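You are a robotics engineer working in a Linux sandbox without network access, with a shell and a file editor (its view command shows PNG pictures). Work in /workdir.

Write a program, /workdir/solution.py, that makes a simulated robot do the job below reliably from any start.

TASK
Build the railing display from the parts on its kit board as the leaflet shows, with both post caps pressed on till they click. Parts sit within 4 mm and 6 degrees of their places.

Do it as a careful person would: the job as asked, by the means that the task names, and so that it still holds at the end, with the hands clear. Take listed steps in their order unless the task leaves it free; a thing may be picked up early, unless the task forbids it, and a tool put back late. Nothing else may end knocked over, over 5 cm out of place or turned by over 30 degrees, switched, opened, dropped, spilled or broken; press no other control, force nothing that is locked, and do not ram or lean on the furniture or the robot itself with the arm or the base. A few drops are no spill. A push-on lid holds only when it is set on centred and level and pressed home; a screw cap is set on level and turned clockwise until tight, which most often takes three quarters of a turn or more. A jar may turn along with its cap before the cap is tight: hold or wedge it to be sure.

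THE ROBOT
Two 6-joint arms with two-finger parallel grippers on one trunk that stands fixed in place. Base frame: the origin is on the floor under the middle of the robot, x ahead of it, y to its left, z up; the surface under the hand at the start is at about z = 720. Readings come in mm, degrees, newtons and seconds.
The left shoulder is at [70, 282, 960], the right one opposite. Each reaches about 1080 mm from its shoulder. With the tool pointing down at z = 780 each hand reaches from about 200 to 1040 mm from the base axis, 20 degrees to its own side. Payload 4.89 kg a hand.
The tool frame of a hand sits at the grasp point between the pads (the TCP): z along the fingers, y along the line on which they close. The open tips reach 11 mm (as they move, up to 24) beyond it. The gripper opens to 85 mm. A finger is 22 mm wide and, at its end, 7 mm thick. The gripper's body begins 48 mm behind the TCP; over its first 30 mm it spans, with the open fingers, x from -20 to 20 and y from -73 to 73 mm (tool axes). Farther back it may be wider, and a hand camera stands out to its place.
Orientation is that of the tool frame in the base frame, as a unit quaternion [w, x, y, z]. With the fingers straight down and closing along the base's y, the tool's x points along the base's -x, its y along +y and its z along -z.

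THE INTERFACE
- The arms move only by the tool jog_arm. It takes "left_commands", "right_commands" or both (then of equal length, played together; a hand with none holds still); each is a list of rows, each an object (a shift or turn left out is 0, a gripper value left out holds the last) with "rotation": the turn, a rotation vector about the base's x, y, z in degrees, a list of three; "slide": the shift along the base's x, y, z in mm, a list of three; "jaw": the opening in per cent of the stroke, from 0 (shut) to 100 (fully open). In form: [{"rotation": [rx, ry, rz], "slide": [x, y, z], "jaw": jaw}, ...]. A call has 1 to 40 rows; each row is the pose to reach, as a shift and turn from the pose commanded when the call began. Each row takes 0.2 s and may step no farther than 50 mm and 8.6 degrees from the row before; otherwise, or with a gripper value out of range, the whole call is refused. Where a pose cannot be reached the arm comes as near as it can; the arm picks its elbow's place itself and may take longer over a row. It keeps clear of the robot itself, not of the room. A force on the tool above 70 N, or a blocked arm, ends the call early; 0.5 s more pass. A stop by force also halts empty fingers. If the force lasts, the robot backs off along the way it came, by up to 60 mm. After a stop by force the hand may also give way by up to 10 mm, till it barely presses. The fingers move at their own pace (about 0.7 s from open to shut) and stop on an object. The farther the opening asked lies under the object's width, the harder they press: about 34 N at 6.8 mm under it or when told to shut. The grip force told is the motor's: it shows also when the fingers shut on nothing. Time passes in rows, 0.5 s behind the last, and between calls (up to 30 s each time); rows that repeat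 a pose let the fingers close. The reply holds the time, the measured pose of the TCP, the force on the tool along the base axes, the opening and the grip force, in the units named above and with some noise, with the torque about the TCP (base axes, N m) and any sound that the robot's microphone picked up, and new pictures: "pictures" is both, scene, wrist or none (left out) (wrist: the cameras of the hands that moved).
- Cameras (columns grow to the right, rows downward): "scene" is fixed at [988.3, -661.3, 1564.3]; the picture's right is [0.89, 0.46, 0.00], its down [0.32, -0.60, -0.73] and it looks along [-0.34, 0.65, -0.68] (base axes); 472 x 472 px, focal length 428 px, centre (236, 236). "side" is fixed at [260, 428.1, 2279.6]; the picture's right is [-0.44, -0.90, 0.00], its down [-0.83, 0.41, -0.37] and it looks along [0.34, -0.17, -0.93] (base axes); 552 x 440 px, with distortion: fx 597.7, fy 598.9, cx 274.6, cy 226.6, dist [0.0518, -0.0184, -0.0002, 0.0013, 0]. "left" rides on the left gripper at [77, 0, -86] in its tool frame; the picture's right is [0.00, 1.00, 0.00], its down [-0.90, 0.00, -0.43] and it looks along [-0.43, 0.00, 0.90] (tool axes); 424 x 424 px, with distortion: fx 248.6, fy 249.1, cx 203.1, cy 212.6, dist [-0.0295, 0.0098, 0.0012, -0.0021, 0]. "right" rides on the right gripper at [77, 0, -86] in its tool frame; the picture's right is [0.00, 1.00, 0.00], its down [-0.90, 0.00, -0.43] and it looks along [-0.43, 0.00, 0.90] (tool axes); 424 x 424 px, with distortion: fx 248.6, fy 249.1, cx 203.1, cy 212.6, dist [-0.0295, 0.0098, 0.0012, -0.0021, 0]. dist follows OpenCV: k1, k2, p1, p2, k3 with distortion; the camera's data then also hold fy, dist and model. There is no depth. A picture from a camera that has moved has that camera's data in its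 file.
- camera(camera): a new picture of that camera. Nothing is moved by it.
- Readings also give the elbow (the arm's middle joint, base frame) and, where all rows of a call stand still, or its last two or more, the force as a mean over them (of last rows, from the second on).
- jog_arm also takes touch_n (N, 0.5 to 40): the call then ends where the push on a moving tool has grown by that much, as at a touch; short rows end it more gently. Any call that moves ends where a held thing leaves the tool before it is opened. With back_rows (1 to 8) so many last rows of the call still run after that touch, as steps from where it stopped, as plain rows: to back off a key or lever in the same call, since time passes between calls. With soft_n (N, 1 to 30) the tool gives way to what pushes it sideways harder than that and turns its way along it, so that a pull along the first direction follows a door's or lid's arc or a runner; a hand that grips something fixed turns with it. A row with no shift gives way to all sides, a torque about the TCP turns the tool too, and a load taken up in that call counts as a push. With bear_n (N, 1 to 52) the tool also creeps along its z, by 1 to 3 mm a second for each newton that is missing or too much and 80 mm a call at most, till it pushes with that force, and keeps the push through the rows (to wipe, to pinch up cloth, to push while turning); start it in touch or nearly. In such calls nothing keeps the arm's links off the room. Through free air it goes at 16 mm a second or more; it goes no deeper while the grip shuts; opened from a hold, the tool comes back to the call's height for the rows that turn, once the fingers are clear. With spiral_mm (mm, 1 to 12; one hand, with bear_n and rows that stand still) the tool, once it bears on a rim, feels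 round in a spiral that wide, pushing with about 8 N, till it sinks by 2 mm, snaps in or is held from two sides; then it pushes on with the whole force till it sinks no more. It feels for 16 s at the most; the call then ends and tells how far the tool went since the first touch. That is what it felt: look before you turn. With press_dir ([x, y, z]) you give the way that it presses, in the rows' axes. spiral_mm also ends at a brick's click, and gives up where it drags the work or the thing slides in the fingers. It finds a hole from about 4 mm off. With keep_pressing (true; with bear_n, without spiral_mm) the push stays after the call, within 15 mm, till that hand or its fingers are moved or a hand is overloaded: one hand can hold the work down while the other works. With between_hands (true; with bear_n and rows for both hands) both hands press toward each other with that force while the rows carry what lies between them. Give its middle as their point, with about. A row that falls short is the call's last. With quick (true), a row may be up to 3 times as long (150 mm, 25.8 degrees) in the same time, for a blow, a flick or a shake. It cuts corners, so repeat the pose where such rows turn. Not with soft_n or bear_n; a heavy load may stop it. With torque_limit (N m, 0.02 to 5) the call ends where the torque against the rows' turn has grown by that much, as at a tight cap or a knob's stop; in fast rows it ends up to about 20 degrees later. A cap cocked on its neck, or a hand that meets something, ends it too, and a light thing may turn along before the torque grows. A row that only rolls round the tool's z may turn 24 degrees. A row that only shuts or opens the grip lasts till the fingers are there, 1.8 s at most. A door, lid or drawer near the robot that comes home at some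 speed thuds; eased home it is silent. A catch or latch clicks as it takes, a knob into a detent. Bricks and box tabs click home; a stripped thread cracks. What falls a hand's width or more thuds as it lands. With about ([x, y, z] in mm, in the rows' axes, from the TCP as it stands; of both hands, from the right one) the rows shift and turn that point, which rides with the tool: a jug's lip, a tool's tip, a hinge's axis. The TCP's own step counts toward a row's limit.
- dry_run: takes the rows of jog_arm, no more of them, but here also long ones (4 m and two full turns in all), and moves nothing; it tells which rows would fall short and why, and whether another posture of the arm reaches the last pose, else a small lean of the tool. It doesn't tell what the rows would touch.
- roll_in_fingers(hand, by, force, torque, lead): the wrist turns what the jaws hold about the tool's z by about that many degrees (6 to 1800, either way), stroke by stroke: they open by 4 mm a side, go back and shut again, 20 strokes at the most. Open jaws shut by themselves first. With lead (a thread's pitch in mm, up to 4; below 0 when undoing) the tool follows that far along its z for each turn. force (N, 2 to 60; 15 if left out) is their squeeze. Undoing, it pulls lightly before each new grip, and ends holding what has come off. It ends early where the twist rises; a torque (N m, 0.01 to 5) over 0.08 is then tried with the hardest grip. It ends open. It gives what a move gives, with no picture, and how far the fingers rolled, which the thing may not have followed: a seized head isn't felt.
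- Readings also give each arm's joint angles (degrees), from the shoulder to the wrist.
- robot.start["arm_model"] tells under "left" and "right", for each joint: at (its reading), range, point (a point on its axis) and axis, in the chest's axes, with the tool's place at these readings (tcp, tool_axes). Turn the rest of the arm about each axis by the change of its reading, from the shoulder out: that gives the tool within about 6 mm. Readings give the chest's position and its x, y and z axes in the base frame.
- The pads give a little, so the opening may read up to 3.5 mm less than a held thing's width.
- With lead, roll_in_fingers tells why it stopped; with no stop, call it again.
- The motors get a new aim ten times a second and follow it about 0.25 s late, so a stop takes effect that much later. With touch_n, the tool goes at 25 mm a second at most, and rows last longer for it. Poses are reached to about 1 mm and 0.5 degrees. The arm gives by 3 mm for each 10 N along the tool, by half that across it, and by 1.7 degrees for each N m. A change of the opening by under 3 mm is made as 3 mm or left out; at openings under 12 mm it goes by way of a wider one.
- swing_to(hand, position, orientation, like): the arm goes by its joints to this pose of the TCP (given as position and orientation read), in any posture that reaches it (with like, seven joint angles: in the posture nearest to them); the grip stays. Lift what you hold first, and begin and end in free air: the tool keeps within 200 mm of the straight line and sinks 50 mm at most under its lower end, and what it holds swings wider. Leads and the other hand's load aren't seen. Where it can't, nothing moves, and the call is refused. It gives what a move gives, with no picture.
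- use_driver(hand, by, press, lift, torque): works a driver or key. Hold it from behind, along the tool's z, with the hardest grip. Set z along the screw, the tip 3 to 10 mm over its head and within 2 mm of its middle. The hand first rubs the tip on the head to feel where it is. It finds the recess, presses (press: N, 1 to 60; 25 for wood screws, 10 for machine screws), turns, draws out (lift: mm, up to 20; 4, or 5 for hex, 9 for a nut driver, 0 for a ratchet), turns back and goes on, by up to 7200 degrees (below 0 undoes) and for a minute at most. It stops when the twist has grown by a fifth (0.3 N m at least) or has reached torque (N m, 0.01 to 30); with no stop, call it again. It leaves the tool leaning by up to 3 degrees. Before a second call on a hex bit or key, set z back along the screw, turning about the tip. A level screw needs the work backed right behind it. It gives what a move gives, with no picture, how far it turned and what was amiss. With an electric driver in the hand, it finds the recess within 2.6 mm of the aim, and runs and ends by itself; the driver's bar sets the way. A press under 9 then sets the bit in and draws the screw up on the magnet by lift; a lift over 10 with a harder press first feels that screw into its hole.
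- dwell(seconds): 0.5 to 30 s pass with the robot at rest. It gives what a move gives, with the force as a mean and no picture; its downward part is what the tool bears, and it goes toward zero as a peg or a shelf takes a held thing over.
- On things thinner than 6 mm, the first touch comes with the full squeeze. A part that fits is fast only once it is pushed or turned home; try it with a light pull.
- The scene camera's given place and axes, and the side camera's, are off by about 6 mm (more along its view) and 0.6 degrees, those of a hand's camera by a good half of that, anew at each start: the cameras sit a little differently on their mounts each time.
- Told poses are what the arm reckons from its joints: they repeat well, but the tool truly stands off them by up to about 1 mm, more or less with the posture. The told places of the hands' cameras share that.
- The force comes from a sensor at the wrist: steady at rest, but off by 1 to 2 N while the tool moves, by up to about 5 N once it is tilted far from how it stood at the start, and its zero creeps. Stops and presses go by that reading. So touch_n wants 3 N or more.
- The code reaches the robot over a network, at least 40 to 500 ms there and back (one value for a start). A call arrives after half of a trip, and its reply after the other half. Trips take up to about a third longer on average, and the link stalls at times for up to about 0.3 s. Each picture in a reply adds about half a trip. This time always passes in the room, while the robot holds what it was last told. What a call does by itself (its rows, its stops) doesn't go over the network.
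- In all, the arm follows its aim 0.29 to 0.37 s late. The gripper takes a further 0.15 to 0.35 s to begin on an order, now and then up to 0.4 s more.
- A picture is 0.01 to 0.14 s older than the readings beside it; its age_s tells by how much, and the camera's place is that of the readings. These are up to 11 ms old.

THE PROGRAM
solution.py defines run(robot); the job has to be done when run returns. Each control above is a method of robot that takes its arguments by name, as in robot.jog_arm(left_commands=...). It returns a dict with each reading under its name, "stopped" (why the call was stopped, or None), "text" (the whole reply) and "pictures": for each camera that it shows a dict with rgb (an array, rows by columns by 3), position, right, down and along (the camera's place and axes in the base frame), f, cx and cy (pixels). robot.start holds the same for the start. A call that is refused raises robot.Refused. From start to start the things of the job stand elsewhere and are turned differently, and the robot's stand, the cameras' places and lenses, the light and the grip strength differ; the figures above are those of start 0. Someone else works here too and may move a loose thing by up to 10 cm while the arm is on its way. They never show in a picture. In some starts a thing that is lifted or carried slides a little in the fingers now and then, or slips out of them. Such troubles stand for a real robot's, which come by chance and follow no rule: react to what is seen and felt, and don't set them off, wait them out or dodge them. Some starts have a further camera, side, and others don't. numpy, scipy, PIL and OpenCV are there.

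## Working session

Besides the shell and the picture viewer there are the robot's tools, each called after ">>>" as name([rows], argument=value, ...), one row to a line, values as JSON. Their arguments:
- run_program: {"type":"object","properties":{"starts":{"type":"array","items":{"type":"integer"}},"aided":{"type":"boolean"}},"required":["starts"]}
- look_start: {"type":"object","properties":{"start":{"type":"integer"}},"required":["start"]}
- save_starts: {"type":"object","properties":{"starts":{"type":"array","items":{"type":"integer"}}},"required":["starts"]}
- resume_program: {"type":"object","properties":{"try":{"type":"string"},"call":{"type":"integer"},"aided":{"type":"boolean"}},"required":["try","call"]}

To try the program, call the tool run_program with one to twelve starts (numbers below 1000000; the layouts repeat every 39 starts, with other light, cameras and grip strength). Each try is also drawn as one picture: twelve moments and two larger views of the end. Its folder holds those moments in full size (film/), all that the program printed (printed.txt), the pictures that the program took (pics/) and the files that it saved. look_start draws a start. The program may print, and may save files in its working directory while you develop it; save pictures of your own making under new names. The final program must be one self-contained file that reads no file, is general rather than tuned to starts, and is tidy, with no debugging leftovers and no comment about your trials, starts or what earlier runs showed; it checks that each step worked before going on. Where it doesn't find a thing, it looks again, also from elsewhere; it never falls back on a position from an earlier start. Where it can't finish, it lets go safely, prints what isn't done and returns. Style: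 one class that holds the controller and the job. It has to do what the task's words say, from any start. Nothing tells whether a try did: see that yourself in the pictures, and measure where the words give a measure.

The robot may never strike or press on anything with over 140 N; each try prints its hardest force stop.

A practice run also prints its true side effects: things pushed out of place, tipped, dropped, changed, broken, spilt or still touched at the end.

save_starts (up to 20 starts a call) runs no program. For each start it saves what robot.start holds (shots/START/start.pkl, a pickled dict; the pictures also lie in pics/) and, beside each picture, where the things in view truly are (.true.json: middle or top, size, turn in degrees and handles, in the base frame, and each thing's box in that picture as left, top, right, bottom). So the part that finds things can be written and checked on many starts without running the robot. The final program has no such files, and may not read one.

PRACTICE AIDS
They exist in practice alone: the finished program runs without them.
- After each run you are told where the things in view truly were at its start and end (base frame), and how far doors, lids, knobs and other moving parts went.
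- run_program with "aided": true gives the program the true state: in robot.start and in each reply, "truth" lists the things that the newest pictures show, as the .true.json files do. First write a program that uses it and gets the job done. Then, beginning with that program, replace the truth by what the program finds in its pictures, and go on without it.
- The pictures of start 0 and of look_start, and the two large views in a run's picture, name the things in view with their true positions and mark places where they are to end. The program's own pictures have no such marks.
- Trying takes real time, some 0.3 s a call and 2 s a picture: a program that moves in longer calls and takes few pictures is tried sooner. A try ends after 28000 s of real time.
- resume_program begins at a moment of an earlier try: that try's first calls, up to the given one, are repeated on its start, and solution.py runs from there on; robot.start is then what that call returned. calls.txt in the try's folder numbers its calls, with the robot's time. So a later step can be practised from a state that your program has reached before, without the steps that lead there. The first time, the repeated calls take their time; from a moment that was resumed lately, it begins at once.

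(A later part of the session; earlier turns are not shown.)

```bash
cd /workdir && cat src/e_plan.py
```

```text
from d_search import *  # BUILD


# ---------------------------------------------------------------------------- planning

# The room that fingers, finger links, palm, camera, wrist and arm links must have.
CLOSE_MARGINS = np.array([1.8] * 2 + [3] * 4 + [4, 4, 6, 6, 8] + [12] * 4)
TRAVEL_MARGINS = np.array([14] * 11 + [18] * 4)
BACK_OFF, FINGER_PLAY = 70.0, 12.0

# Where the pads may lie on a part: the half length and the height range of the pinched faces,
# then the places along them and up them at which the pads are tried.
GRIP_FACES = {
    "collar": (37, (0, 18), (-27, -14, 0, 14, 27), (10, 14, 17)),
    "sleeve": (28, (0, 220), (-14, 0, 14), (14, 80, 110, 140, 200, 208)),
    "support": (3, (0, 45), (-4, 0, 4), (10, 16, 22, 29, 35)),
    "bottom rail": (140, (0, 30), (-70, -35, 0, 35, 70), (15, 20, 24)),
    "guide rail": (140, (0, 22), (-70, -35, 0, 35, 70), (13, 17, 23)),
    "baluster": (3, (0, 146), (-4, 0, 4), (2, 5, 8, 30, 73, 116, 138, 141, 144)),
    "hand rail": (119, (0, 23), (-70, -35, 0, 35, 70), (13, 17, 23)),
    "cap": (30, (10, 20.5), (-14, 0, 14), (12, 15, 18))}


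def jaw_widths(model):
    """A part's width between the pads, and the opening with which the fingers pass it."""
    return model.size[1], min(model.size[1] + FINGER_PLAY, STROKE)


@lru_cache(maxsize=None)
def grasps_of(name):
    """Poses of the tool in a part's axes, each with its cost and the middle and spread of its contact."""
    model = MODELS[name]
    half, (low, high), alongs, heights = GRIP_FACES[name]
    tip = fingertip(model.size[1])
    pad = np.array([(x, 0, tip - z) for x in range(-10, 11, 2) for z in range(1, 37, 2)], float)
    rows = []
    for along, height, pitch, roll in product(alongs, heights, range(0, 360, 15), (0, 180)):
        frame = pose((along, 0, height), rot("y", pitch) @ DOWN @ rot("z", roll)) @ pose((0, 0, 9 - tip))
        contact = apply(frame, pad)
        contact = contact[(np.abs(contact[:, 0]) < half) & (contact[:, 2] > low) & (contact[:, 2] < high)]
        if len(contact) >= (14 if half < 5 else 28):
            spread = np.sqrt(contact.var(0).sum())
            for side in pose(turn=rot("z", [0, 90] if model is SLEEVE else [0])):
                rows.append((side @ frame, apply(side, contact.mean(0)), spread, 8 / spread + abs(along) / (2 * half + 30)))
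    frames, contacts, spreads, costs = map(np.array, zip(*rows))
    gripper = gripper_solids(*jaw_widths(model))
    gripper[:2, 13] -= 0.6
    margins = np.r_[0, 0, CLOSE_MARGINS[2:11]]
    fits = np.all([(gaps(placed(frames @ pose((0, 0, -back)), gripper), model.solids) > margins).all(1)
                   for back in (0, 20, 45)], 0)
    return Record(frames=frames[fits], contacts=contacts[fits], spreads=spreads[fits], costs=costs[fits])


def clearance(hand, tools, gripper, obstacles, margins):
    """By how much the arm keeps its margins at each pose of the tool."""
    bodies = np.concatenate([placed(tools, gripper), link_solids(hand, solve_arm(hand, tools)[0])], 1)
    return (gaps(bodies, obstacles, margins.max() + 8) - margins).min(1)


def way_costs(hand, model, frames, way, obstacles, slack):
    """What it costs the arm to move a part along a way; the fingers shut or open at its first pose."""
    narrow, wide = jaw_widths(model)
    stops = [way[0], *(frame for start, end in zip(way, way[1:]) for frame in straight(start, end, 35))]
    checks = [(stop, 0, (narrow, narrow)) for stop in stops[:0:-1]]
    checks = [(way[0], 0, (narrow, wide)), *checks, *((way[0], share * BACK_OFF, (wide, wide)) for share in (0.3, 1))]
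    first, room = solve_arm(hand, way[0] @ frames)
    alive = np.nonzero(room > -4 * slack)[0]
    for stop, back, _ in checks[1:]:
        joints, more = solve_arm(hand, stop @ frames[alive] @ pose((0, 0, -back)))
        room[alive] = np.where(np.abs(joints - first[alive]).max(1) < 90, np.minimum(room[alive], more), -90)
        alive = alive[room[alive] > -4 * slack]
    spare = np.full(len(frames), 8.0)
    for stop, back, openings in checks:
        tools = stop @ frames[alive] @ pose((0, 0, -back))
        spare[alive] = np.minimum(spare[alive], clearance(hand, tools, gripper_solids(*openings), obstacles, CLOSE_MARGINS))
        alive = alive[spare[alive] > -slack]
    costs = np.full(len(frames), np.inf)
    costs[alive] = (2 / (1.5 + spare[alive]) + 3 / (2 + np.maximum(room[alive], 0))
                    + 0.4 * (1 + frames[alive, :3, 2] @ way[0][2, :3]))
    return costs


def grasp_costs(hand, model, grasps, ways, obstacles, flips=False, slack=0.0):
    """For each grasp the least cost over the ways and the part's equal turns, with that way and turn.

    A part is stood on its head only where flips are allowed, and then unwillingly.
    """
    twins = model.symmetry[(model.symmetry[:, 2, 2] > 0) | flips]
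    frames = (twins[:, None] @ grasps.frames).reshape(-1, 4, 4)
    arms = np.einsum("tij,nj->tni", twins[:, :3, :3], model.middle - grasps.contacts).reshape(-1, 3)
    costs = []
    for way in ways:
        sag = np.abs(np.sum(np.cross(arms, way[0][2, :3]) * frames[:, :3, 1], 1)).reshape(len(twins), -1)
        costs.append(way_costs(hand, model, frames, way, obstacles, slack).reshape(len(twins), -1)
                     + sag * model.size.max() / (2500 * grasps.spreads) + 1.5 * (twins[:, 2, 2:3] < 0)
                     + 0.04 * way[0][2, 3] - 0.04 * min(other[0][2, 3] for other in ways))
    costs = np.concatenate(costs)
    way, twin = np.divmod(costs.argmin(0), len(twins))
    return Record(costs=costs.min(0), way=way, twin=twins[twin])


def lifted(frame):
    """The way straight up from a pose."""
    return np.array([frame, pose(45 * UP) @ frame])


def way_out(thing, obstacles):
    """The way straight up from where a part is, far enough to free it from what is round it."""
    frames = pose(np.outer((45, 85, 125, 165), UP)) @ thing.pose
    free = gaps(placed(frames, thing.shape.solids), obstacles, 10).min(1) > 5
    return np.array([thing.pose, frames[free.argmax()]])


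def stages(model, site, obstacles):
    """Free and flat places within the arms' reach, with the poses in which a part can wait there."""
    stands = [np.eye(3)]
    if model is SLEEVE:
        stands += [rot("x", 180), rot("x", 90), rot("x", -90), rot("y", -90)]
    elif model is BALUSTER:
        stands = [rot("x", 90)]
    grid = flat_grid((-200, -540), (70, 540))[::4, ::4].reshape(-1, 3)
    frames = []
    for stand in stands:
        for heading in rot("z", np.arange(0, 360 / min(len(model.symmetry), 4) if stand[2, 2] > 0.5 else 360, 30)):
            stance = resting(model, heading @ stand, 0)
            corners = grid[:, None] + 1.1 * apply(stance, ring(*model.size[:2] / 2, 0).tolist()
                                                  + ring(*model.size[:2] / 2, model.size[2]).tolist())
            levels = ground_level(corners)
            flat = (np.ptp(levels, axis=1) == 0) & (corners[..., 0] > TABLE_LOW[0] + 15).all(1)
            places = site @ pose(grid[flat] + levels[flat, :1] * UP) @ stance
            places = places[gaps(placed(pose(25 * UP) @ places, model.solids), obstacles, 25).min(1) > 23]
            places = places[gaps(placed(places, model.solids), obstacles, 1).min(1) > -1]
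            for y in (-330, -90, 330) if stand is stands[0] else (-200,):
                if len(places):
                    frames.append(places[norm(places[:, :3, 3] - apply(site, (-90, y, 0)), axis=1).argmin()])
    return frames


def joint_path(hand, start, end, step=25.0):
    """Joint angles on the straight way between two postures, about step mm of the tool apart."""
    coarse = tool_pose(hand, np.linspace(start, end, 9))
    length = norm(np.diff(coarse[:, :3, 3], axis=0), axis=1).sum() + 2.0 * np.abs(end - start)[3:].max()
    return np.linspace(start, end, int(length / step) + 2)


def eased_rows(hand, start, end):
    """Tool poses between two postures, slow at both ends and within the limits of a row."""
    for count in range(2, 400):
        share = np.linspace(0, 1, count + 1)
        tools = tool_pose(hand, start + np.outer(share - 0.11 * np.sin(2 * np.pi * share), end - start))
        turn = Rotation.from_matrix(tools[1:, :3, :3] @ np.swapaxes(tools[:-1, :3, :3], 1, 2)).magnitude()
        if norm(np.diff(tools[:, :3, 3], axis=0), axis=1).max() < 42 and np.degrees(turn.max()) < 7.6:
            break
    return tools[1:]


def detours(hand, joints):
    """Postures above a posture, and drawn back toward the shoulder, through which a way may lead."""
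    tool = tool_pose(hand, joints)
    home = unit((np.diag(MIRROR[hand])[:3] * SHOULDER - tool[:3, 3]) * (1, 1, 0))
    shifts = [up * UP + back * home for up, back in product((0, 70, 150, 260), (0, 90, 200))][1:]
    postures, room = solve_arm(hand, np.array([pose(shift) @ tool for shift in shifts] + [tool @ pose((0, 0, -90))]))
    return list(postures[room > 0])


def plan_travel(hand, start, end, gripper, groups):
    """Postures that lead from start to end clear of several groups of obstacles, or None.

    The gripper's solids may be followed by those of its load.  Next to both ends, where the
    arm may have less room, the room only has to grow.  The shortest way through a net of
    postures is checked leg by leg; blocked legs are struck out, and the net grows as needed.
    """
    margins = np.r_[TRAVEL_MARGINS[:11], np.full(len(gripper) - 11, 12), TRAVEL_MARGINS[11:]]

    def room_at(joints):
        tools = tool_pose(hand, joints)
        bodies = np.concatenate([placed(tools, gripper), link_solids(hand, joints)], 1)
        return tools[:, :3, 3], np.hstack([gaps(bodies, group, margins.max()) - margins for group in groups])

    ends, end_room = room_at(np.array([start, end]))

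    def clear(joints):
        places, room = room_at(joints)
        needed = (end_room[:, None] - 1 + 0.15 * norm(places - ends[:, None], axis=2)[..., None]).min(0)
        return (room >= np.minimum(needed, 0) - 1e-6).all(1)

    random, checked = np.random.default_rng(0), {}
    nodes, more = np.array([start, end]), np.array(detours(hand, start) + detours(hand, end) + [end])
    for spread in (8, 15, 25, 25):
        nodes = np.concatenate([nodes, more[clear(more)]])
        steps = np.abs(nodes[:, None] - nodes) * (1, 1, 1, 0.6, 0.6, 0.4)
        lengths = norm(steps, axis=2) ** 1.1 + 15
        for _ in range(300):
            for leg in [leg for leg, free in checked.items() if not free]:
                lengths[leg] = lengths[leg[::-1]] = 0
            before, route = dijkstra(lengths, indices=1, return_predecessors=True)[1], [0]
            while route[-1] > 1 or route == [0]:
                route.append(before[route[-1]])
            if route[-1] < 0:
                break
            for leg in map(tuple, np.sort(list(zip(route, route[1:])))):
                if leg not in checked:
                    checked[leg] = clear(joint_path(hand, *nodes[list(leg)], 12)).all()
                if not checked[leg]:
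                    break
            else:
                return nodes[route]
        pairs = nodes[random.integers(len(nodes), size=(2, 60))]
        more = pairs[0] + (pairs[1] - pairs[0]) * random.random((60, 1)) ** 3 + random.normal(0, spread, (60, 6))
        more = more[joint_room(more) > 0]
    return None


def tool_turns(pitches):
    return np.array([rot("z", heading) @ rot("y", -pitch) @ DOWN for heading in range(0, 360, 15) for pitch in pitches])


def fingertip_poses(point):
    """Tool poses in which the lowest part of the shut fingers rests on the point."""
    turn = tool_turns(range(-45, 46, 15))
    tips = np.outer(-9 * np.sign(turn[:, 2, 0].round(3)), (1, 0, 0)) + fingertip(0) * UP
    return pose(point - np.einsum("nij,nj->ni", turn, tips), turn)


def viewpoints(target, distances):
    """Tool poses whose camera has the target well in view, with the cameras' places."""
    turn = tool_turns(range(-90, 61, 15))
    ray = turn @ rot("y", 11 - CAMERA_SLANT)[:, 2]
    eyes = np.concatenate([target - distance * ray for distance in distances])
    turn = np.tile(turn, (len(distances), 1, 1))
    return pose(eyes - turn @ CAMERA_PLACE, turn), eyes


# ---------------------------------------------------------------------------- the leaflet


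def building_steps():
    """The steps in their order.

    Each has the part's place in site axes, ways to it from the last pose backward (as forward
    shift, rise and turn), and points on earlier parts that it has to meet.
    """
    steps = []

    def add(model, place, turn, ways, meets=(), push=9.0):
        goal = pose(place, rot("z", turn))
        steps.append(Record(shape=model, goal=goal, ways=ways, meets=meets, push=push, thing=None))
        return steps[-1]

    sides = (POST_Y, -POST_Y)
    for y in sides:
        add(COLLAR, (0, y, PLATE), 0, [[(0, 0, 0), (0, 6, 0), (0, 120, 0)]], push=5.0)
    sleeves = [add(SLEEVE, (0, y, PLATE), -90 * np.sign(y), [[(0, 0, 0), (0, 118, 0)]]) for y in sides]
    add(SUPPORT, (0, 0, PLATE), 0, [[(0, 0, 0), (0, 24, 0)]])
    rails = []
    for model, z in ((BOTTOM_RAIL, 73), (GUIDE_RAIL, 203)):
        swings = [[(0, 0, 0), (0, 22, 0), (0, 22, turn), (-110, 35, turn)] for turn in (24, -24)]
        rails.append(add(model, (0, 0, z), 90, swings, [(sleeve, (37, 0, z - PLATE), 1) for sleeve in sleeves]))
    for y in HOLES[::-1]:
        add(BALUSTER, (0, y, 78), 0, [[(0, rise, 0), (0, 154, 0)] for rise in (15, 20, 27)], [(rail, (y, 0, 22), 1) for rail in rails], 6.0)
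    add(HAND_RAIL, (0, 0, 213), 90, [[(0, 0, 0), (0, 31, 0)]],
        [(sleeve, (28, 0, 215), (0, 1, 0)) for sleeve in sleeves] + [(rails[1], (x, 0, 22), (1, 0, 1)) for x in (119, -119)])
    for y, sleeve in zip(sides, sleeves):
        add(CAP, (0, y, 238), 0, [[(0, 0, 0), (0, 20, 0)]], [(sleeve, corner, 1) for corner in ring(25, 25, 220)])
    return steps


def seat(step, site):
    """Where a step's part belongs, given where the parts that it meets have come to sit."""
    goal = site @ step.goal
    slopes, misses = [np.diag([0.01] * 3 + [0.05] * 3)], [np.zeros(6)]
    for earlier, point, weight in step.meets:
        planned = apply(site @ earlier.goal, point)
        weight = np.broadcast_to(weight, 3)
        slopes.append(weight[:, None] * np.c_[np.eye(3), np.radians(np.cross(planned - goal[:3, 3], np.eye(3)))])
        misses.append(weight * (apply(earlier.thing.pose, point) - planned))
    return nudge(goal, np.linalg.lstsq(np.vstack(slopes), np.concatenate(misses), rcond=None)[0], goal[:3, 3])


def way_poses(step, site, way):
    goal = seat(step, site)
    return np.array([nudge(goal, np.r_[site[:3, 0] * ahead + goal[:3, 2] * rise, turn * UP], goal[:3, 3])
                     for ahead, rise, turn in way])


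def nearest_twin(model, frame, goal):
    """Of the poses that are the same for a symmetric part, the one that is turned least from the goal."""
    twins = frame @ model.symmetry
    return twins[np.einsum("nij,ij->n", twins[:, :3, :3], goal[:3, :3]).argmax()]
```

```bash
cd /workdir && cat src/f_job.py
```

```text
from e_plan import *  # BUILD


# ---------------------------------------------------------------------------- the job

PARKED = {"left": pose((520, 450, 1100), DOWN), "right": pose((480, -400, 1150), DOWN)}
# Where the hands look from: the TCP in site axes, its heading and its forward pitch.
SURVEY = {"left": [(-90, -100, 340, -35, 15), (-140, 130, 340, 0, 0), (-70, 170, 330, 45, 20), (-10, 390, 330, 70, 0),
                   (-130, 480, 330, 0, 0), (-50, 510, 320, -70, 5)],
          "right": [(-140, -480, 380, 0, 0), (-90, -400, 380, -70, 5), (-60, -530, 380, 75, 0), (10, -420, 360, 10, 20),
                    (-130, -230, 350, 0, 5), (-40, -170, 350, 20, 30)]}
IN_HAND = np.array([6, 0.8, 6, 0.6, 7, 0.6])
ATTEMPTS, EXCHANGE_COST = 8, 3.0
SEATED = 2.5


class Setback(Exception):
    """Something didn't go as planned; the step may be tried again."""


class RailingBuilder:
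    """Drives the arms and the cameras through the steps of the leaflet."""

    def __init__(self, robot):
        self.robot, self.reading = robot, robot.start
        self.mounts = {camera: Record(pose=np.eye(4)) for camera in (*HANDS, "scene")}
        self.pine = dict.fromkeys(self.mounts, PINE_TINT)
        self.steps, self.base, self.things = building_steps(), None, []
        self.load, self.grip = dict.fromkeys(HANDS), dict.fromkeys(HANDS)
        self.lost_at, self.clicked = [], False

    # ------------------------------------------------------------------------ where things are

    @property
    def site(self):
        return self.base.pose

    def tool(self, hand):
        w, x, y, z = self.reading[hand + "_orientation"]
        return pose(self.reading[hand + "_position"], Rotation.from_quat([x, y, z, w]).as_matrix())

    def joints(self, hand):
        return np.delete(self.reading[hand + "_joint angles"], 2)

    def opening(self, hand):
        return float(np.clip(self.reading[hand + "_grip_width"], 0, STROKE))

    def gripper(self, hand):
        return gripper_solids(self.opening(hand), self.opening(hand))

    def arm(self, hand):
        return np.concatenate([placed(self.tool(hand), self.gripper(hand)), link_solids(hand, self.joints(hand))])

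    def others(self, *excepted):
        """The base, and after it all parts but the given ones."""
        return [self.base] + [thing for thing in self.things if not any(thing is other for other in excepted)]

    def scenery(self, *excepted):
        return np.concatenate([placed(self.site, ROOM), solids_of(self.others(*excepted))])

    def other_arm(self, hand):
        return padded(self.arm(OTHER[hand]), 15)

    def obstacles(self, hand):
        return np.concatenate([self.scenery(self.load[hand]), self.other_arm(hand)])

    def loose(self, model=None):
        return [thing for thing in self.things
                if not thing.seated and not thing.holder and (model is None or thing.shape is model)]

    def missing(self):
        names = [LEAFLET.name] + [step.shape.name for step in self.steps]
        for thing in self.things:
            names.remove(thing.shape.name)
        return [MODELS[name] for name in names]

    def lacks(self, model):
        return any(other is model for other in self.missing())

    def forget(self, thing):
        self.things = self.others(thing)[1:]
        self.lost_at.append(middle_of(thing))

    # ------------------------------------------------------------------------ moving

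    def jog(self, hand, rows, **options):
        """One call of the arm; afterwards the load is where the hand is, unless it has been lost."""
        try:
            self.reading = self.robot.jog_arm(**{hand + "_commands": rows}, **options)
        except self.robot.Refused as refusal:
            raise Setback(f"a move was refused: {refusal}") from refusal
        self.clicked |= any(word in str(self.reading.get("heard")) for word in ("snap", "click"))
        thing = self.load[hand]
        if thing:
            thing.pose = self.tool(hand) @ self.grip[hand]
            if self.opening(hand) < thing.shape.size[1] - 6:
                self.load[hand] = None
                self.forget(thing)
                raise Setback(f"the {thing.shape.name} slipped out of the fingers")
        return self.reading["stopped"]

    def play(self, hand, tools, **options):
        """Takes the tool through the poses and tells why it stopped short, if it did."""
        for first in range(0, len(tools), 40):
            twists = [twist_between(self.tool(hand), tool).tolist() for tool in tools[first:first + 40]]
            stopped = self.jog(hand, [{"slide": twist[:3], "rotation": twist[3:]} for twist in twists], **options)
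            if stopped:
                return stopped
        return None

    def slide(self, hand, tool, step=20, **options):
        return self.play(hand, straight(self.tool(hand), tool, step), **options)

    def set_jaw(self, hand, opening):
        self.jog(hand, [{"jaw": 100 * opening / STROKE}])

    def route(self, hand, tool, more=np.zeros((0, 16))):
        joints, room = solve_arm(hand, tool)
        body = self.gripper(hand)
        if self.load[hand]:
            body = np.concatenate([body, placed(self.grip[hand], self.load[hand].shape.solids)])
        ground = placed(self.site, block((*TABLE_LOW, 0), (*TABLE_HIGH, 50))[None])
        groups = [self.scenery(self.load[hand]), self.other_arm(hand), ground, more]
        return plan_travel(hand, self.joints(hand), joints, body, groups) if room > -8 else None

    def follow(self, hand, route):
        if route is None:
            raise Setback(f"there is no clear way for the {hand} hand")
        rows = np.concatenate([eased_rows(hand, start, end) for start, end in zip(route, route[1:])])
        stopped = self.play(hand, rows)
        if not stopped and norm(twist_between(self.tool(hand), rows[-1])) > 2.5:
            stopped = self.slide(hand, rows[-1])
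        if stopped or norm(twist_between(self.tool(hand), rows[-1])) > 5:
            raise Setback(f"the {hand} hand fell short: {stopped}")

    def travel(self, hand, tool):
        self.follow(hand, self.route(hand, tool))

    def park(self, hand):
        """Takes a hand out of the way; if the other one bars the way, that one goes first."""
        if norm(twist_between(self.tool(hand), PARKED[hand])) > 10:
            route = self.route(hand, PARKED[hand])
            if route is None:
                self.travel(OTHER[hand], PARKED[OTHER[hand]])
                route = self.route(hand, PARKED[hand])
            self.follow(hand, route)

    # ------------------------------------------------------------------------ looking

    def view(self, camera, picture=None):
        """A new picture, ready for fitting."""
        picture = picture or self.robot.camera(camera=camera)["pictures"][camera]
        robot = np.concatenate([self.arm(hand)[:8 if hand == camera else None] for hand in HANDS])
        view = make_view(picture, camera, self.mounts[camera], robot)
        if self.base:
            balance(view, self.site, solids_of(self.others(), "shade"), self.pine[camera])
            self.pine[camera] = view.pine
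        return view

    def look_at(self, hand, points, distance, apart, more=np.zeros((0, 16))):
        """Moves a free hand to where its camera sees the points, and not along the directions in apart."""
        target = points.mean(0)
        tools, eyes = viewpoints(target, distance + np.array([0, 70, 150]))
        joints, room = solve_arm(hand, tools)
        tools, eyes, joints = tools[room > 5], eyes[room > 5], joints[room > 5]
        obstacles = np.concatenate([self.obstacles(hand), more])
        free = clearance(hand, tools, self.gripper(hand), obstacles, TRAVEL_MARGINS + 12) > 0
        tools, eyes, joints = tools[free], eyes[free], joints[free]
        screens = np.concatenate([solids_of(self.others(), "shade"), placed(self.site, ROOM), self.arm(OTHER[hand])])
        rays = unit(target - eyes)
        costs = (3 * np.mean([hidden(eyes, point, screens) for point in points], 0) + norm(eyes - target, axis=1) / 250
                 + np.abs(joints - self.joints(hand)).max(1) / 250 + np.abs(angle_between(rays, -UP) - 40) / 60
                 + sum(np.maximum(rays @ unit(ray), 0) ** 4 for ray in apart))
        for best in costs.argsort()[:4]:
            route = self.route(hand, tools[best], more)
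            if route is not None:
                self.follow(hand, route)
                return self.view(hand)
        return None

    def find_base(self):
        """Finds the base in the first pictures or, failing that, with the hands held out elsewhere."""
        views = [self.view(camera, self.robot.start["pictures"].get(camera)) for camera in self.mounts]
        for place in ((640, 230, 1130), (640, 430, 1130), (560, 60, 1150), None):
            base = search_base(views)
            if base.support > 0.55:
                self.base = base
                return
            if place:
                self.slide("left", pose(place, DOWN), 30)
                views = [self.view(camera) for camera in self.mounts]
        raise Setback("the display's base is nowhere to be seen")

    def survey(self, shift=(0, 0, 0), turn=0):
        """Pictures of the whole table from both hands, which stay above all that may stand on it."""
        unseen = placed(self.site, block((*TABLE_LOW, 0), (*TABLE_HIGH, 245))[None])
        views = []
        for hand in HANDS:
            self.park(OTHER[hand])
            self.set_jaw(hand, STROKE)
            for *place, heading, pitch in SURVEY[hand]:
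                tool = self.site @ pose(np.add(place, shift), rot("z", heading + turn) @ rot("y", -pitch) @ DOWN)
                homeward = unit((np.diag(MIRROR[hand])[:3] * SHOULDER - tool[:3, 3]) * (1, 1, 0))
                tools = pose(np.outer(np.arange(0, 400, 10), homeward)) @ tool
                free = clearance(hand, tools, self.gripper(hand), self.obstacles(hand), TRAVEL_MARGINS + 15) > 0
                tool = tools[(free & (solve_arm(hand, tools)[1] > 6)).argmax()]
                route = self.route(hand, tool, unseen)
                if route is not None:
                    self.follow(hand, route)
                    views.append(self.view(hand))
        return views

    def calibrate(self, views, reaches):
        """Fits the base, the parts and the cameras' mounts together."""
        unknowns = [free_pose(self.base, RESTING)]
        unknowns[0].start = pose((0, 0, TABLE_Z + BOARD_THICKNESS - self.site[2, 3])) @ self.site
        unknowns += [free_pose(thing, LOOSE) for thing in self.things]
        errors = [unknown(self.mounts[hand], "pose", MOUNT_ERROR, (0, 0, 0)) for hand in HANDS]
        errors += [unknown(view, "drift", ARM_ERROR, view.told[:3, 3]) for view in views]
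        for error in errors:
            error.start = np.eye(4)
        fit(views, self.others(), unknowns + errors, [], reaches)

    def take_stock(self):
        """Finds the base and every part, and calibrates the hand cameras on them."""
        self.find_base()
        views = self.survey()
        self.calibrate(views, COARSE_TO_FINE)
        self.search(views)
        self.calibrate(views, FINE)
        if self.missing():
            self.find_missing()

    def search(self, views, **stretch):
        """Adds to the known parts those missing ones that the pictures show."""
        if self.lacks(LEAFLET):
            self.things += search_leaflet(views, self.site, self.others())
        for y in HOLES:
            if self.lacks(BALUSTER):
                frame = self.site @ pose((*RACK_MIDDLE + (0, y), 0))
                thing = best_fit(views, BALUSTER, [frame], self.others(), np.array([2, 2, 0.5, 1, 1, 1]), FINE)
                if merit(thing) > 0.55 and thing.seen > 40 and clash(thing, self.site, self.things) < 30:
                    self.things.append(thing)
        self.things += search([model for model in self.missing() if model is not LEAFLET],
                              views, self.site, self.others(), **stretch)

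    def find_missing(self, near=None):
        """Looks for lost parts: first round the given place, then all over the table, from changing places."""
        if near is not None and self.missing():
            spot = np.clip(apply(inverse(self.site), near)[:2], TABLE_LOW + 40, TABLE_HIGH - 40)
            points = apply(self.site, circle(90, 30, spot, 8))
            unseen = placed(self.site, block((*spot - 200, 0), (*spot + 200, 230))[None])
            hand = "left" if spot[1] > -200 else "right"
            self.park(OTHER[hand])
            self.set_jaw(hand, STROKE)
            views = []
            for _ in range(3):
                views += filter(None, [self.look_at(hand, points, 370, [view.told[:3, 2] for view in views], unseen)])
            self.search(views, low=np.maximum(spot - 220, TABLE_LOW - 20), high=np.minimum(spot + 220, TABLE_HIGH))
        for shift, turn in (((30, -40, 0), 25), ((-30, 40, 20), -25)):
            if self.missing():
                views = self.survey(shift, turn)
                self.review(views)
                self.search(views)

    def review(self, views, sigma=np.array([2, 2, 1, 1.5, 1.5, 2])):
        """Fits the loose parts anew, and strikes off those that are no longer where they were."""
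        gone = []
        for thing in self.loose():
            check = best_fit(views, thing.shape, [thing.pose], self.others(thing), sigma, (6, 4, 3, 2))
            if check.seen > 50 and merit(check) < 0.3:
                self.forget(thing)
                gone.append(thing)
            elif check.seen > 50 and merit(check) > TRUSTED:
                thing.pose = check.pose
        return gone

    def measure(self, views, thing, belief):
        """Fits a part together with the seated ones, so that errors of the arms and cameras cancel."""
        near = [other for other in self.others(thing)[1:] if other.seated]
        unknowns = [belief] + [free_pose(other, NEARLY) for other in near]
        unknowns += [unknown(view, "drift", ARM_ERROR, view.told[:3, 3]) for view in views]
        fit(views, [thing, self.base, *near], unknowns, self.others(thing, *near)[1:], FINE)

    def measure_grip(self, hand, views):
        """Finds out how the load sits in the fingers."""
        thing, tool = self.load[hand], self.tool(hand)
        others = self.others(thing)

        def belief(item):
            return free_pose(item, IN_HAND, tool[:3, :3], apply(inverse(item.pose), tool[:3, 3] + 8 * tool[:3, 2]))

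        def fitted(twist):
            rival = make_thing(thing.shape, tool @ nudge(self.grip[hand], np.array(twist, float), 8 * UP))
            fit(views, [rival], [belief(rival)], others)
            return rival

        best = fitted(np.zeros(6))
        if merit(best) < 0.55:
            slips = [(x, 0, z, 0, turn, 0) for x, z, turn in product((-8, 0, 8), (-8, 0, 8), (-24, -12, 0, 12, 24))]
            best = likeliest([best, *map(fitted, slips)])
        if merit(best) > 0.35:
            thing.pose = best.pose
            self.measure(views, thing, belief(thing))
            self.grip[hand] = inverse(tool) @ thing.pose

    # ------------------------------------------------------------------------ choosing

    def ways(self, step):
        return [way_poses(step, self.site, way) for way in step.ways]

    def stage_values(self, step, obstacles):
        """Places to set a part down, what each costs to go on from, and what each grasp costs to go on with."""
        model, grasps = step.shape, grasps_of(step.shape.name)
        frames = stages(model, self.site, obstacles)
        onward = np.array([grasp_costs(hand, model, grasps, self.ways(step), obstacles, True).costs for hand in HANDS])
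        table = np.array([[grasp_costs(hand, model, grasps, [lifted(frame)], obstacles).costs for hand in HANDS]
                          for frame in frames]).reshape(len(frames), *onward.shape)
        for _ in range(3):
            values = (table + grasps.costs + onward).min((1, 2)) + EXCHANGE_COST
            onward = np.minimum(onward, (table + values[:, None, None]).min(0, initial=np.inf))
        return frames, values, onward

    def choose_pick(self, step):
        """The part, the hand and the grasp that do a step most easily, with set-downs only where needed."""
        model, grasps = step.shape, grasps_of(step.shape.name)
        picks = [(thing, index, grasp_costs(hand, model, grasps, [way_out(thing, around)], around))
                 for thing in self.loose(model) for around in [self.scenery(thing)] for index, hand in enumerate(HANDS)]
        obstacles = self.scenery(*self.loose(model))

        def cheapest(onward):
            totals = np.array([pick.costs + grasps.costs + onward[index] + index for _, index, pick in picks])
            row, grasp = np.unravel_index(totals.argmin(), totals.shape)
            thing, index, pick = picks[row]
            return totals.min(), thing, HANDS[index], pick.twin[grasp] @ grasps.frames[grasp]

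        cost, *choice = cheapest([grasp_costs(hand, model, grasps, self.ways(step), obstacles, True).costs for hand in HANDS])
        if cost == np.inf:
            cost, *choice = cheapest(self.stage_values(step, self.scenery())[2])
        if cost == np.inf:
            raise Setback(f"no hand can take the {model.name} where it lies")
        return choice

    def rate_grip(self, hand, ways, flips=False):
        """How well the load can be taken along the ways as it is held."""
        thing, frame = self.load[hand], inverse(self.grip[hand])
        grasp = Record(frames=frame[None], contacts=frame[None, :3, 3], spreads=np.array([9.0]))
        return grasp_costs(hand, thing.shape, grasp, ways, self.scenery(thing), flips, 1.2)

    def present_cost(self, hand, way):
        thing = self.load[hand]
        return way_costs(hand, thing.shape, inverse(self.grip[hand])[None], way, self.scenery(thing), 2.0)[0]

    # ------------------------------------------------------------------------ handling

    def pick(self, thing, hand, grasp):
        """Takes a part, after a last look at it, and lifts it."""
        narrow, wide = jaw_widths(thing.shape)
        back = pose((0, 0, -BACK_OFF))
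        self.park(OTHER[hand])
        self.set_jaw(hand, wide)
        self.travel(hand, thing.pose @ grasp @ back)
        gone = self.review([self.view(hand)])
        if gone:
            raise Setback(f"the {gone[0].shape.name} had been moved")
        tool = thing.pose @ grasp
        self.slide(hand, tool @ pose((0, 0, -BACK_OFF + 15)))
        if self.slide(hand, tool, 5, touch_n=6):
            self.slide(hand, tool @ back)
            raise Setback(f"the fingers met something on their way to the {thing.shape.name}")
        self.set_jaw(hand, 0)
        if not -4.5 < self.opening(hand) - narrow < 3:
            self.set_jaw(hand, wide)
            self.slide(hand, tool @ back)
            self.forget(thing)
            raise Setback(f"the fingers missed the {thing.shape.name}")
        self.load[hand], self.grip[hand], thing.holder, thing.seated = thing, inverse(grasp), hand, False
        rise = way_out(thing, self.scenery(thing))[1, 2, 3] - thing.pose[2, 3]
        self.slide(hand, pose(rise * UP) @ self.tool(hand), 10)
        self.measure_grip(hand, [self.view(hand)])

    def carry(self, hand, frame, step=20, **options):
        """Moves the load straight to a pose."""
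        path = straight(self.load[hand].pose, frame, step)
        return self.play(hand, path @ inverse(self.grip[hand]), **options)

    def release(self, hand):
        thing = self.load[hand]
        self.load[hand] = thing.holder = None
        self.set_jaw(hand, jaw_widths(thing.shape)[1])
        self.slide(hand, self.tool(hand) @ pose((0, 0, -BACK_OFF)), 12)

    def relabel(self, hand, twin):
        """Swaps the load's axes for an equal set, so that it has to go to the way's poses themselves."""
        self.grip[hand] = self.grip[hand] @ inverse(twin)
        self.load[hand].pose = self.tool(hand) @ self.grip[hand]

    def set_down(self, hand, step):
        """Puts the load where a better grasp can take it."""
        thing = self.load[hand]
        frames, values, _ = self.stage_values(step, self.scenery(thing))
        ratings = [self.rate_grip(hand, [lifted(frame)]) for frame in frames]
        totals = values + [rating.costs[0] for rating in ratings]
        if not np.isfinite(totals).any():
            raise Setback(f"there is no place to set the {thing.shape.name} down")
        frame, above = lifted(frames[totals.argmin()])
        self.relabel(hand, ratings[totals.argmin()].twin[0])
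        self.travel(hand, above @ inverse(self.grip[hand]))
        self.measure_grip(hand, [self.view(hand)])
        self.carry(hand, pose(8 * UP) @ frame)
        self.carry(hand, pose(-3 * UP) @ frame, 1.5, touch_n=4)
        self.release(hand)
        thing.pose = frame

    def aim(self, hand, frame):
        """Corrects the load's pose till the readings show it there."""
        for _ in range(3):
            error = twist_between(self.load[hand].pose, frame)
            if norm(error[:2]) < 0.3 and abs(error[2]) < 1 and norm(error[3:]) < 0.15:
                break
            self.carry(hand, frame, 5)

    def lower(self, hand, end, push):
        """Lowers the load by touch, feeling round where it catches; tells how far above the end it stays."""
        axis = end[:3, 2]

        def height():
            return (self.load[hand].pose[:3, 3] - end[:3, 3]) @ axis

        for feel in (True, True, True, False):
            depths, length = [1.8], height() + 1.5
            while depths[-1] < length:
                depths.append(min(depths[-1] + (4.5 if 12 < depths[-1] < length - 10 else 1.8), length))
            self.play(hand, pose(-np.outer(depths, axis)) @ self.tool(hand), touch_n=push, soft_n=3)
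            if feel and height() > SEATED:
                self.jog(hand, [{}] * 3, bear_n=push, spiral_mm=3, press_dir=(-axis).tolist())
            if height() < SEATED:
                break
        return height()

    def watch(self, hand, way):
        """Brings the other hand to where its camera sees the load meet its place; tells if it got there."""
        model = self.load[hand].shape
        tools = way @ inverse(self.grip[hand])
        tools = np.concatenate([tools, tools[:1] @ pose((0, 0, -BACK_OFF))])
        swept = np.concatenate([solids.reshape(-1, 16) for solids in (
            placed(tools, self.gripper(hand)), link_solids(hand, solve_arm(hand, tools)[0]), placed(way, model.solids))])
        points = np.concatenate([apply(way[1], ring(*model.size[:2] / 2, 0)),
                                 apply(way[0], ring(*model.size[:2] / 2, model.size[2] / 2))])
        own_ray = points.mean(0) - apply(tools[1], CAMERA_PLACE)
        return self.look_at(OTHER[hand], points, 130 + 0.6 * model.size.max(), [own_ray, -own_ray], padded(swept, 15))

    def insert(self, hand, step, way):
        """Takes the load along its way into its place, and back out again if it doesn't go in."""
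        thing = self.load[hand]
        self.travel(hand, way_poses(step, self.site, way)[-1] @ inverse(self.grip[hand]))
        cameras = HANDS if self.watch(hand, way_poses(step, self.site, way)) else [hand]
        passed, self.clicked = [], False
        try:
            for stop in range(len(way) - 1, 0, -1):
                if passed and self.carry(hand, way_poses(step, self.site, way)[stop], 4.5, touch_n=14):
                    raise Setback("it met something on its way in")
                self.measure_grip(hand, [self.view(camera) for camera in cameras])
                frames = way_poses(step, self.site, way)
                if self.present_cost(hand, frames[:stop + 1]) == np.inf:
                    raise Setback("it has shifted in the fingers")
                self.aim(hand, frames[stop])
                passed.append(self.tool(hand))
            left = self.lower(hand, frames[0], step.push)
            if left > SEATED:
                raise Setback(f"it stuck {left:.1f} mm above its place")
        except Setback:
            for tool in passed[::-1] if self.load[hand] else []:
                self.slide(hand, tool, 6)
            raise
        self.release(hand)
        thing.pose = seat(step, self.site)
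        if step.shape is CAP:
            self.press(hand, thing)
        self.inspect(step, thing, [self.view(camera) for camera in cameras])

    def press(self, hand, cap):
        """Presses on the middle of a cap with shut fingers till it clicks."""
        tools = fingertip_poses(apply(cap.pose, CAP.size * UP))
        above = pose(25 * UP) @ tools
        joints, room = solve_arm(hand, above)
        obstacles = np.concatenate([self.scenery(cap), self.other_arm(hand)])
        fits = (clearance(hand, tools, gripper_solids(0, 0), obstacles, CLOSE_MARGINS) > 0) & (room > 0)
        costs = angle_between(tools[:, :3, 2], -UP) + np.abs(joints - self.joints(hand)).max(1) / 2 + 60 / (1 + np.abs(room))
        best = np.where(fits, costs, np.inf).argmin()
        self.set_jaw(hand, 0)
        self.travel(hand, above[best])
        self.slide(hand, pose(-4 * UP) @ tools[best], 2.5, touch_n=6)
        for force in (40, 52, 52):
            if not self.clicked:
                self.jog(hand, [{}] * 12, bear_n=force, press_dir=[0, 0, -1])
        self.slide(hand, above[best], 8)
        self.set_jaw(hand, STROKE)

    def inspect(self, step, thing, views):
        """Counts a step as done if the pictures show its part in its place."""
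        goal = seat(step, self.site)
        self.measure(views, thing, free_pose(thing, np.array([2, 2, 3, 1.5, 1.5, 2])))
        error = twist_between(goal, thing.pose, thing.shape.middle)
        print("inspect", step.shape.name, error, round(merit(thing), 2), round(thing.seen), self.clicked) if norm(error[:2]) > 1 or norm(error) > 2 or merit(thing) < 0.6 else 0  # BUILD
        thing.seated, step.thing = True, thing

    def complete(self, step):
        for _ in range(ATTEMPTS):
            try:
                if not any(self.load.values()):
                    while self.lost_at:
                        self.find_missing(self.lost_at.pop())
                    if not self.loose(step.shape):
                        self.find_missing()
                    if not self.loose(step.shape):
                        break
                    self.pick(*self.choose_pick(step))
                hand = next(hand for hand in HANDS if self.load[hand])
                rating = self.rate_grip(hand, self.ways(step), True)
                if rating.costs[0] == np.inf:
                    self.set_down(hand, step)
                else:
                    self.relabel(hand, rating.twin[0])
                    self.insert(hand, step, step.ways[rating.way[0]])
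                    return
            except Setback as trouble:
                print(f"{step.shape.name}: {trouble}")
        raise Setback(f"the {step.shape.name} could not be put in")

    def build(self):
        self.take_stock()
        for step in self.steps:
            if not step.thing:
                self.complete(step)
        for hand in HANDS:
            self.park(hand)


def run(robot):
    RailingBuilder(robot).build()
```

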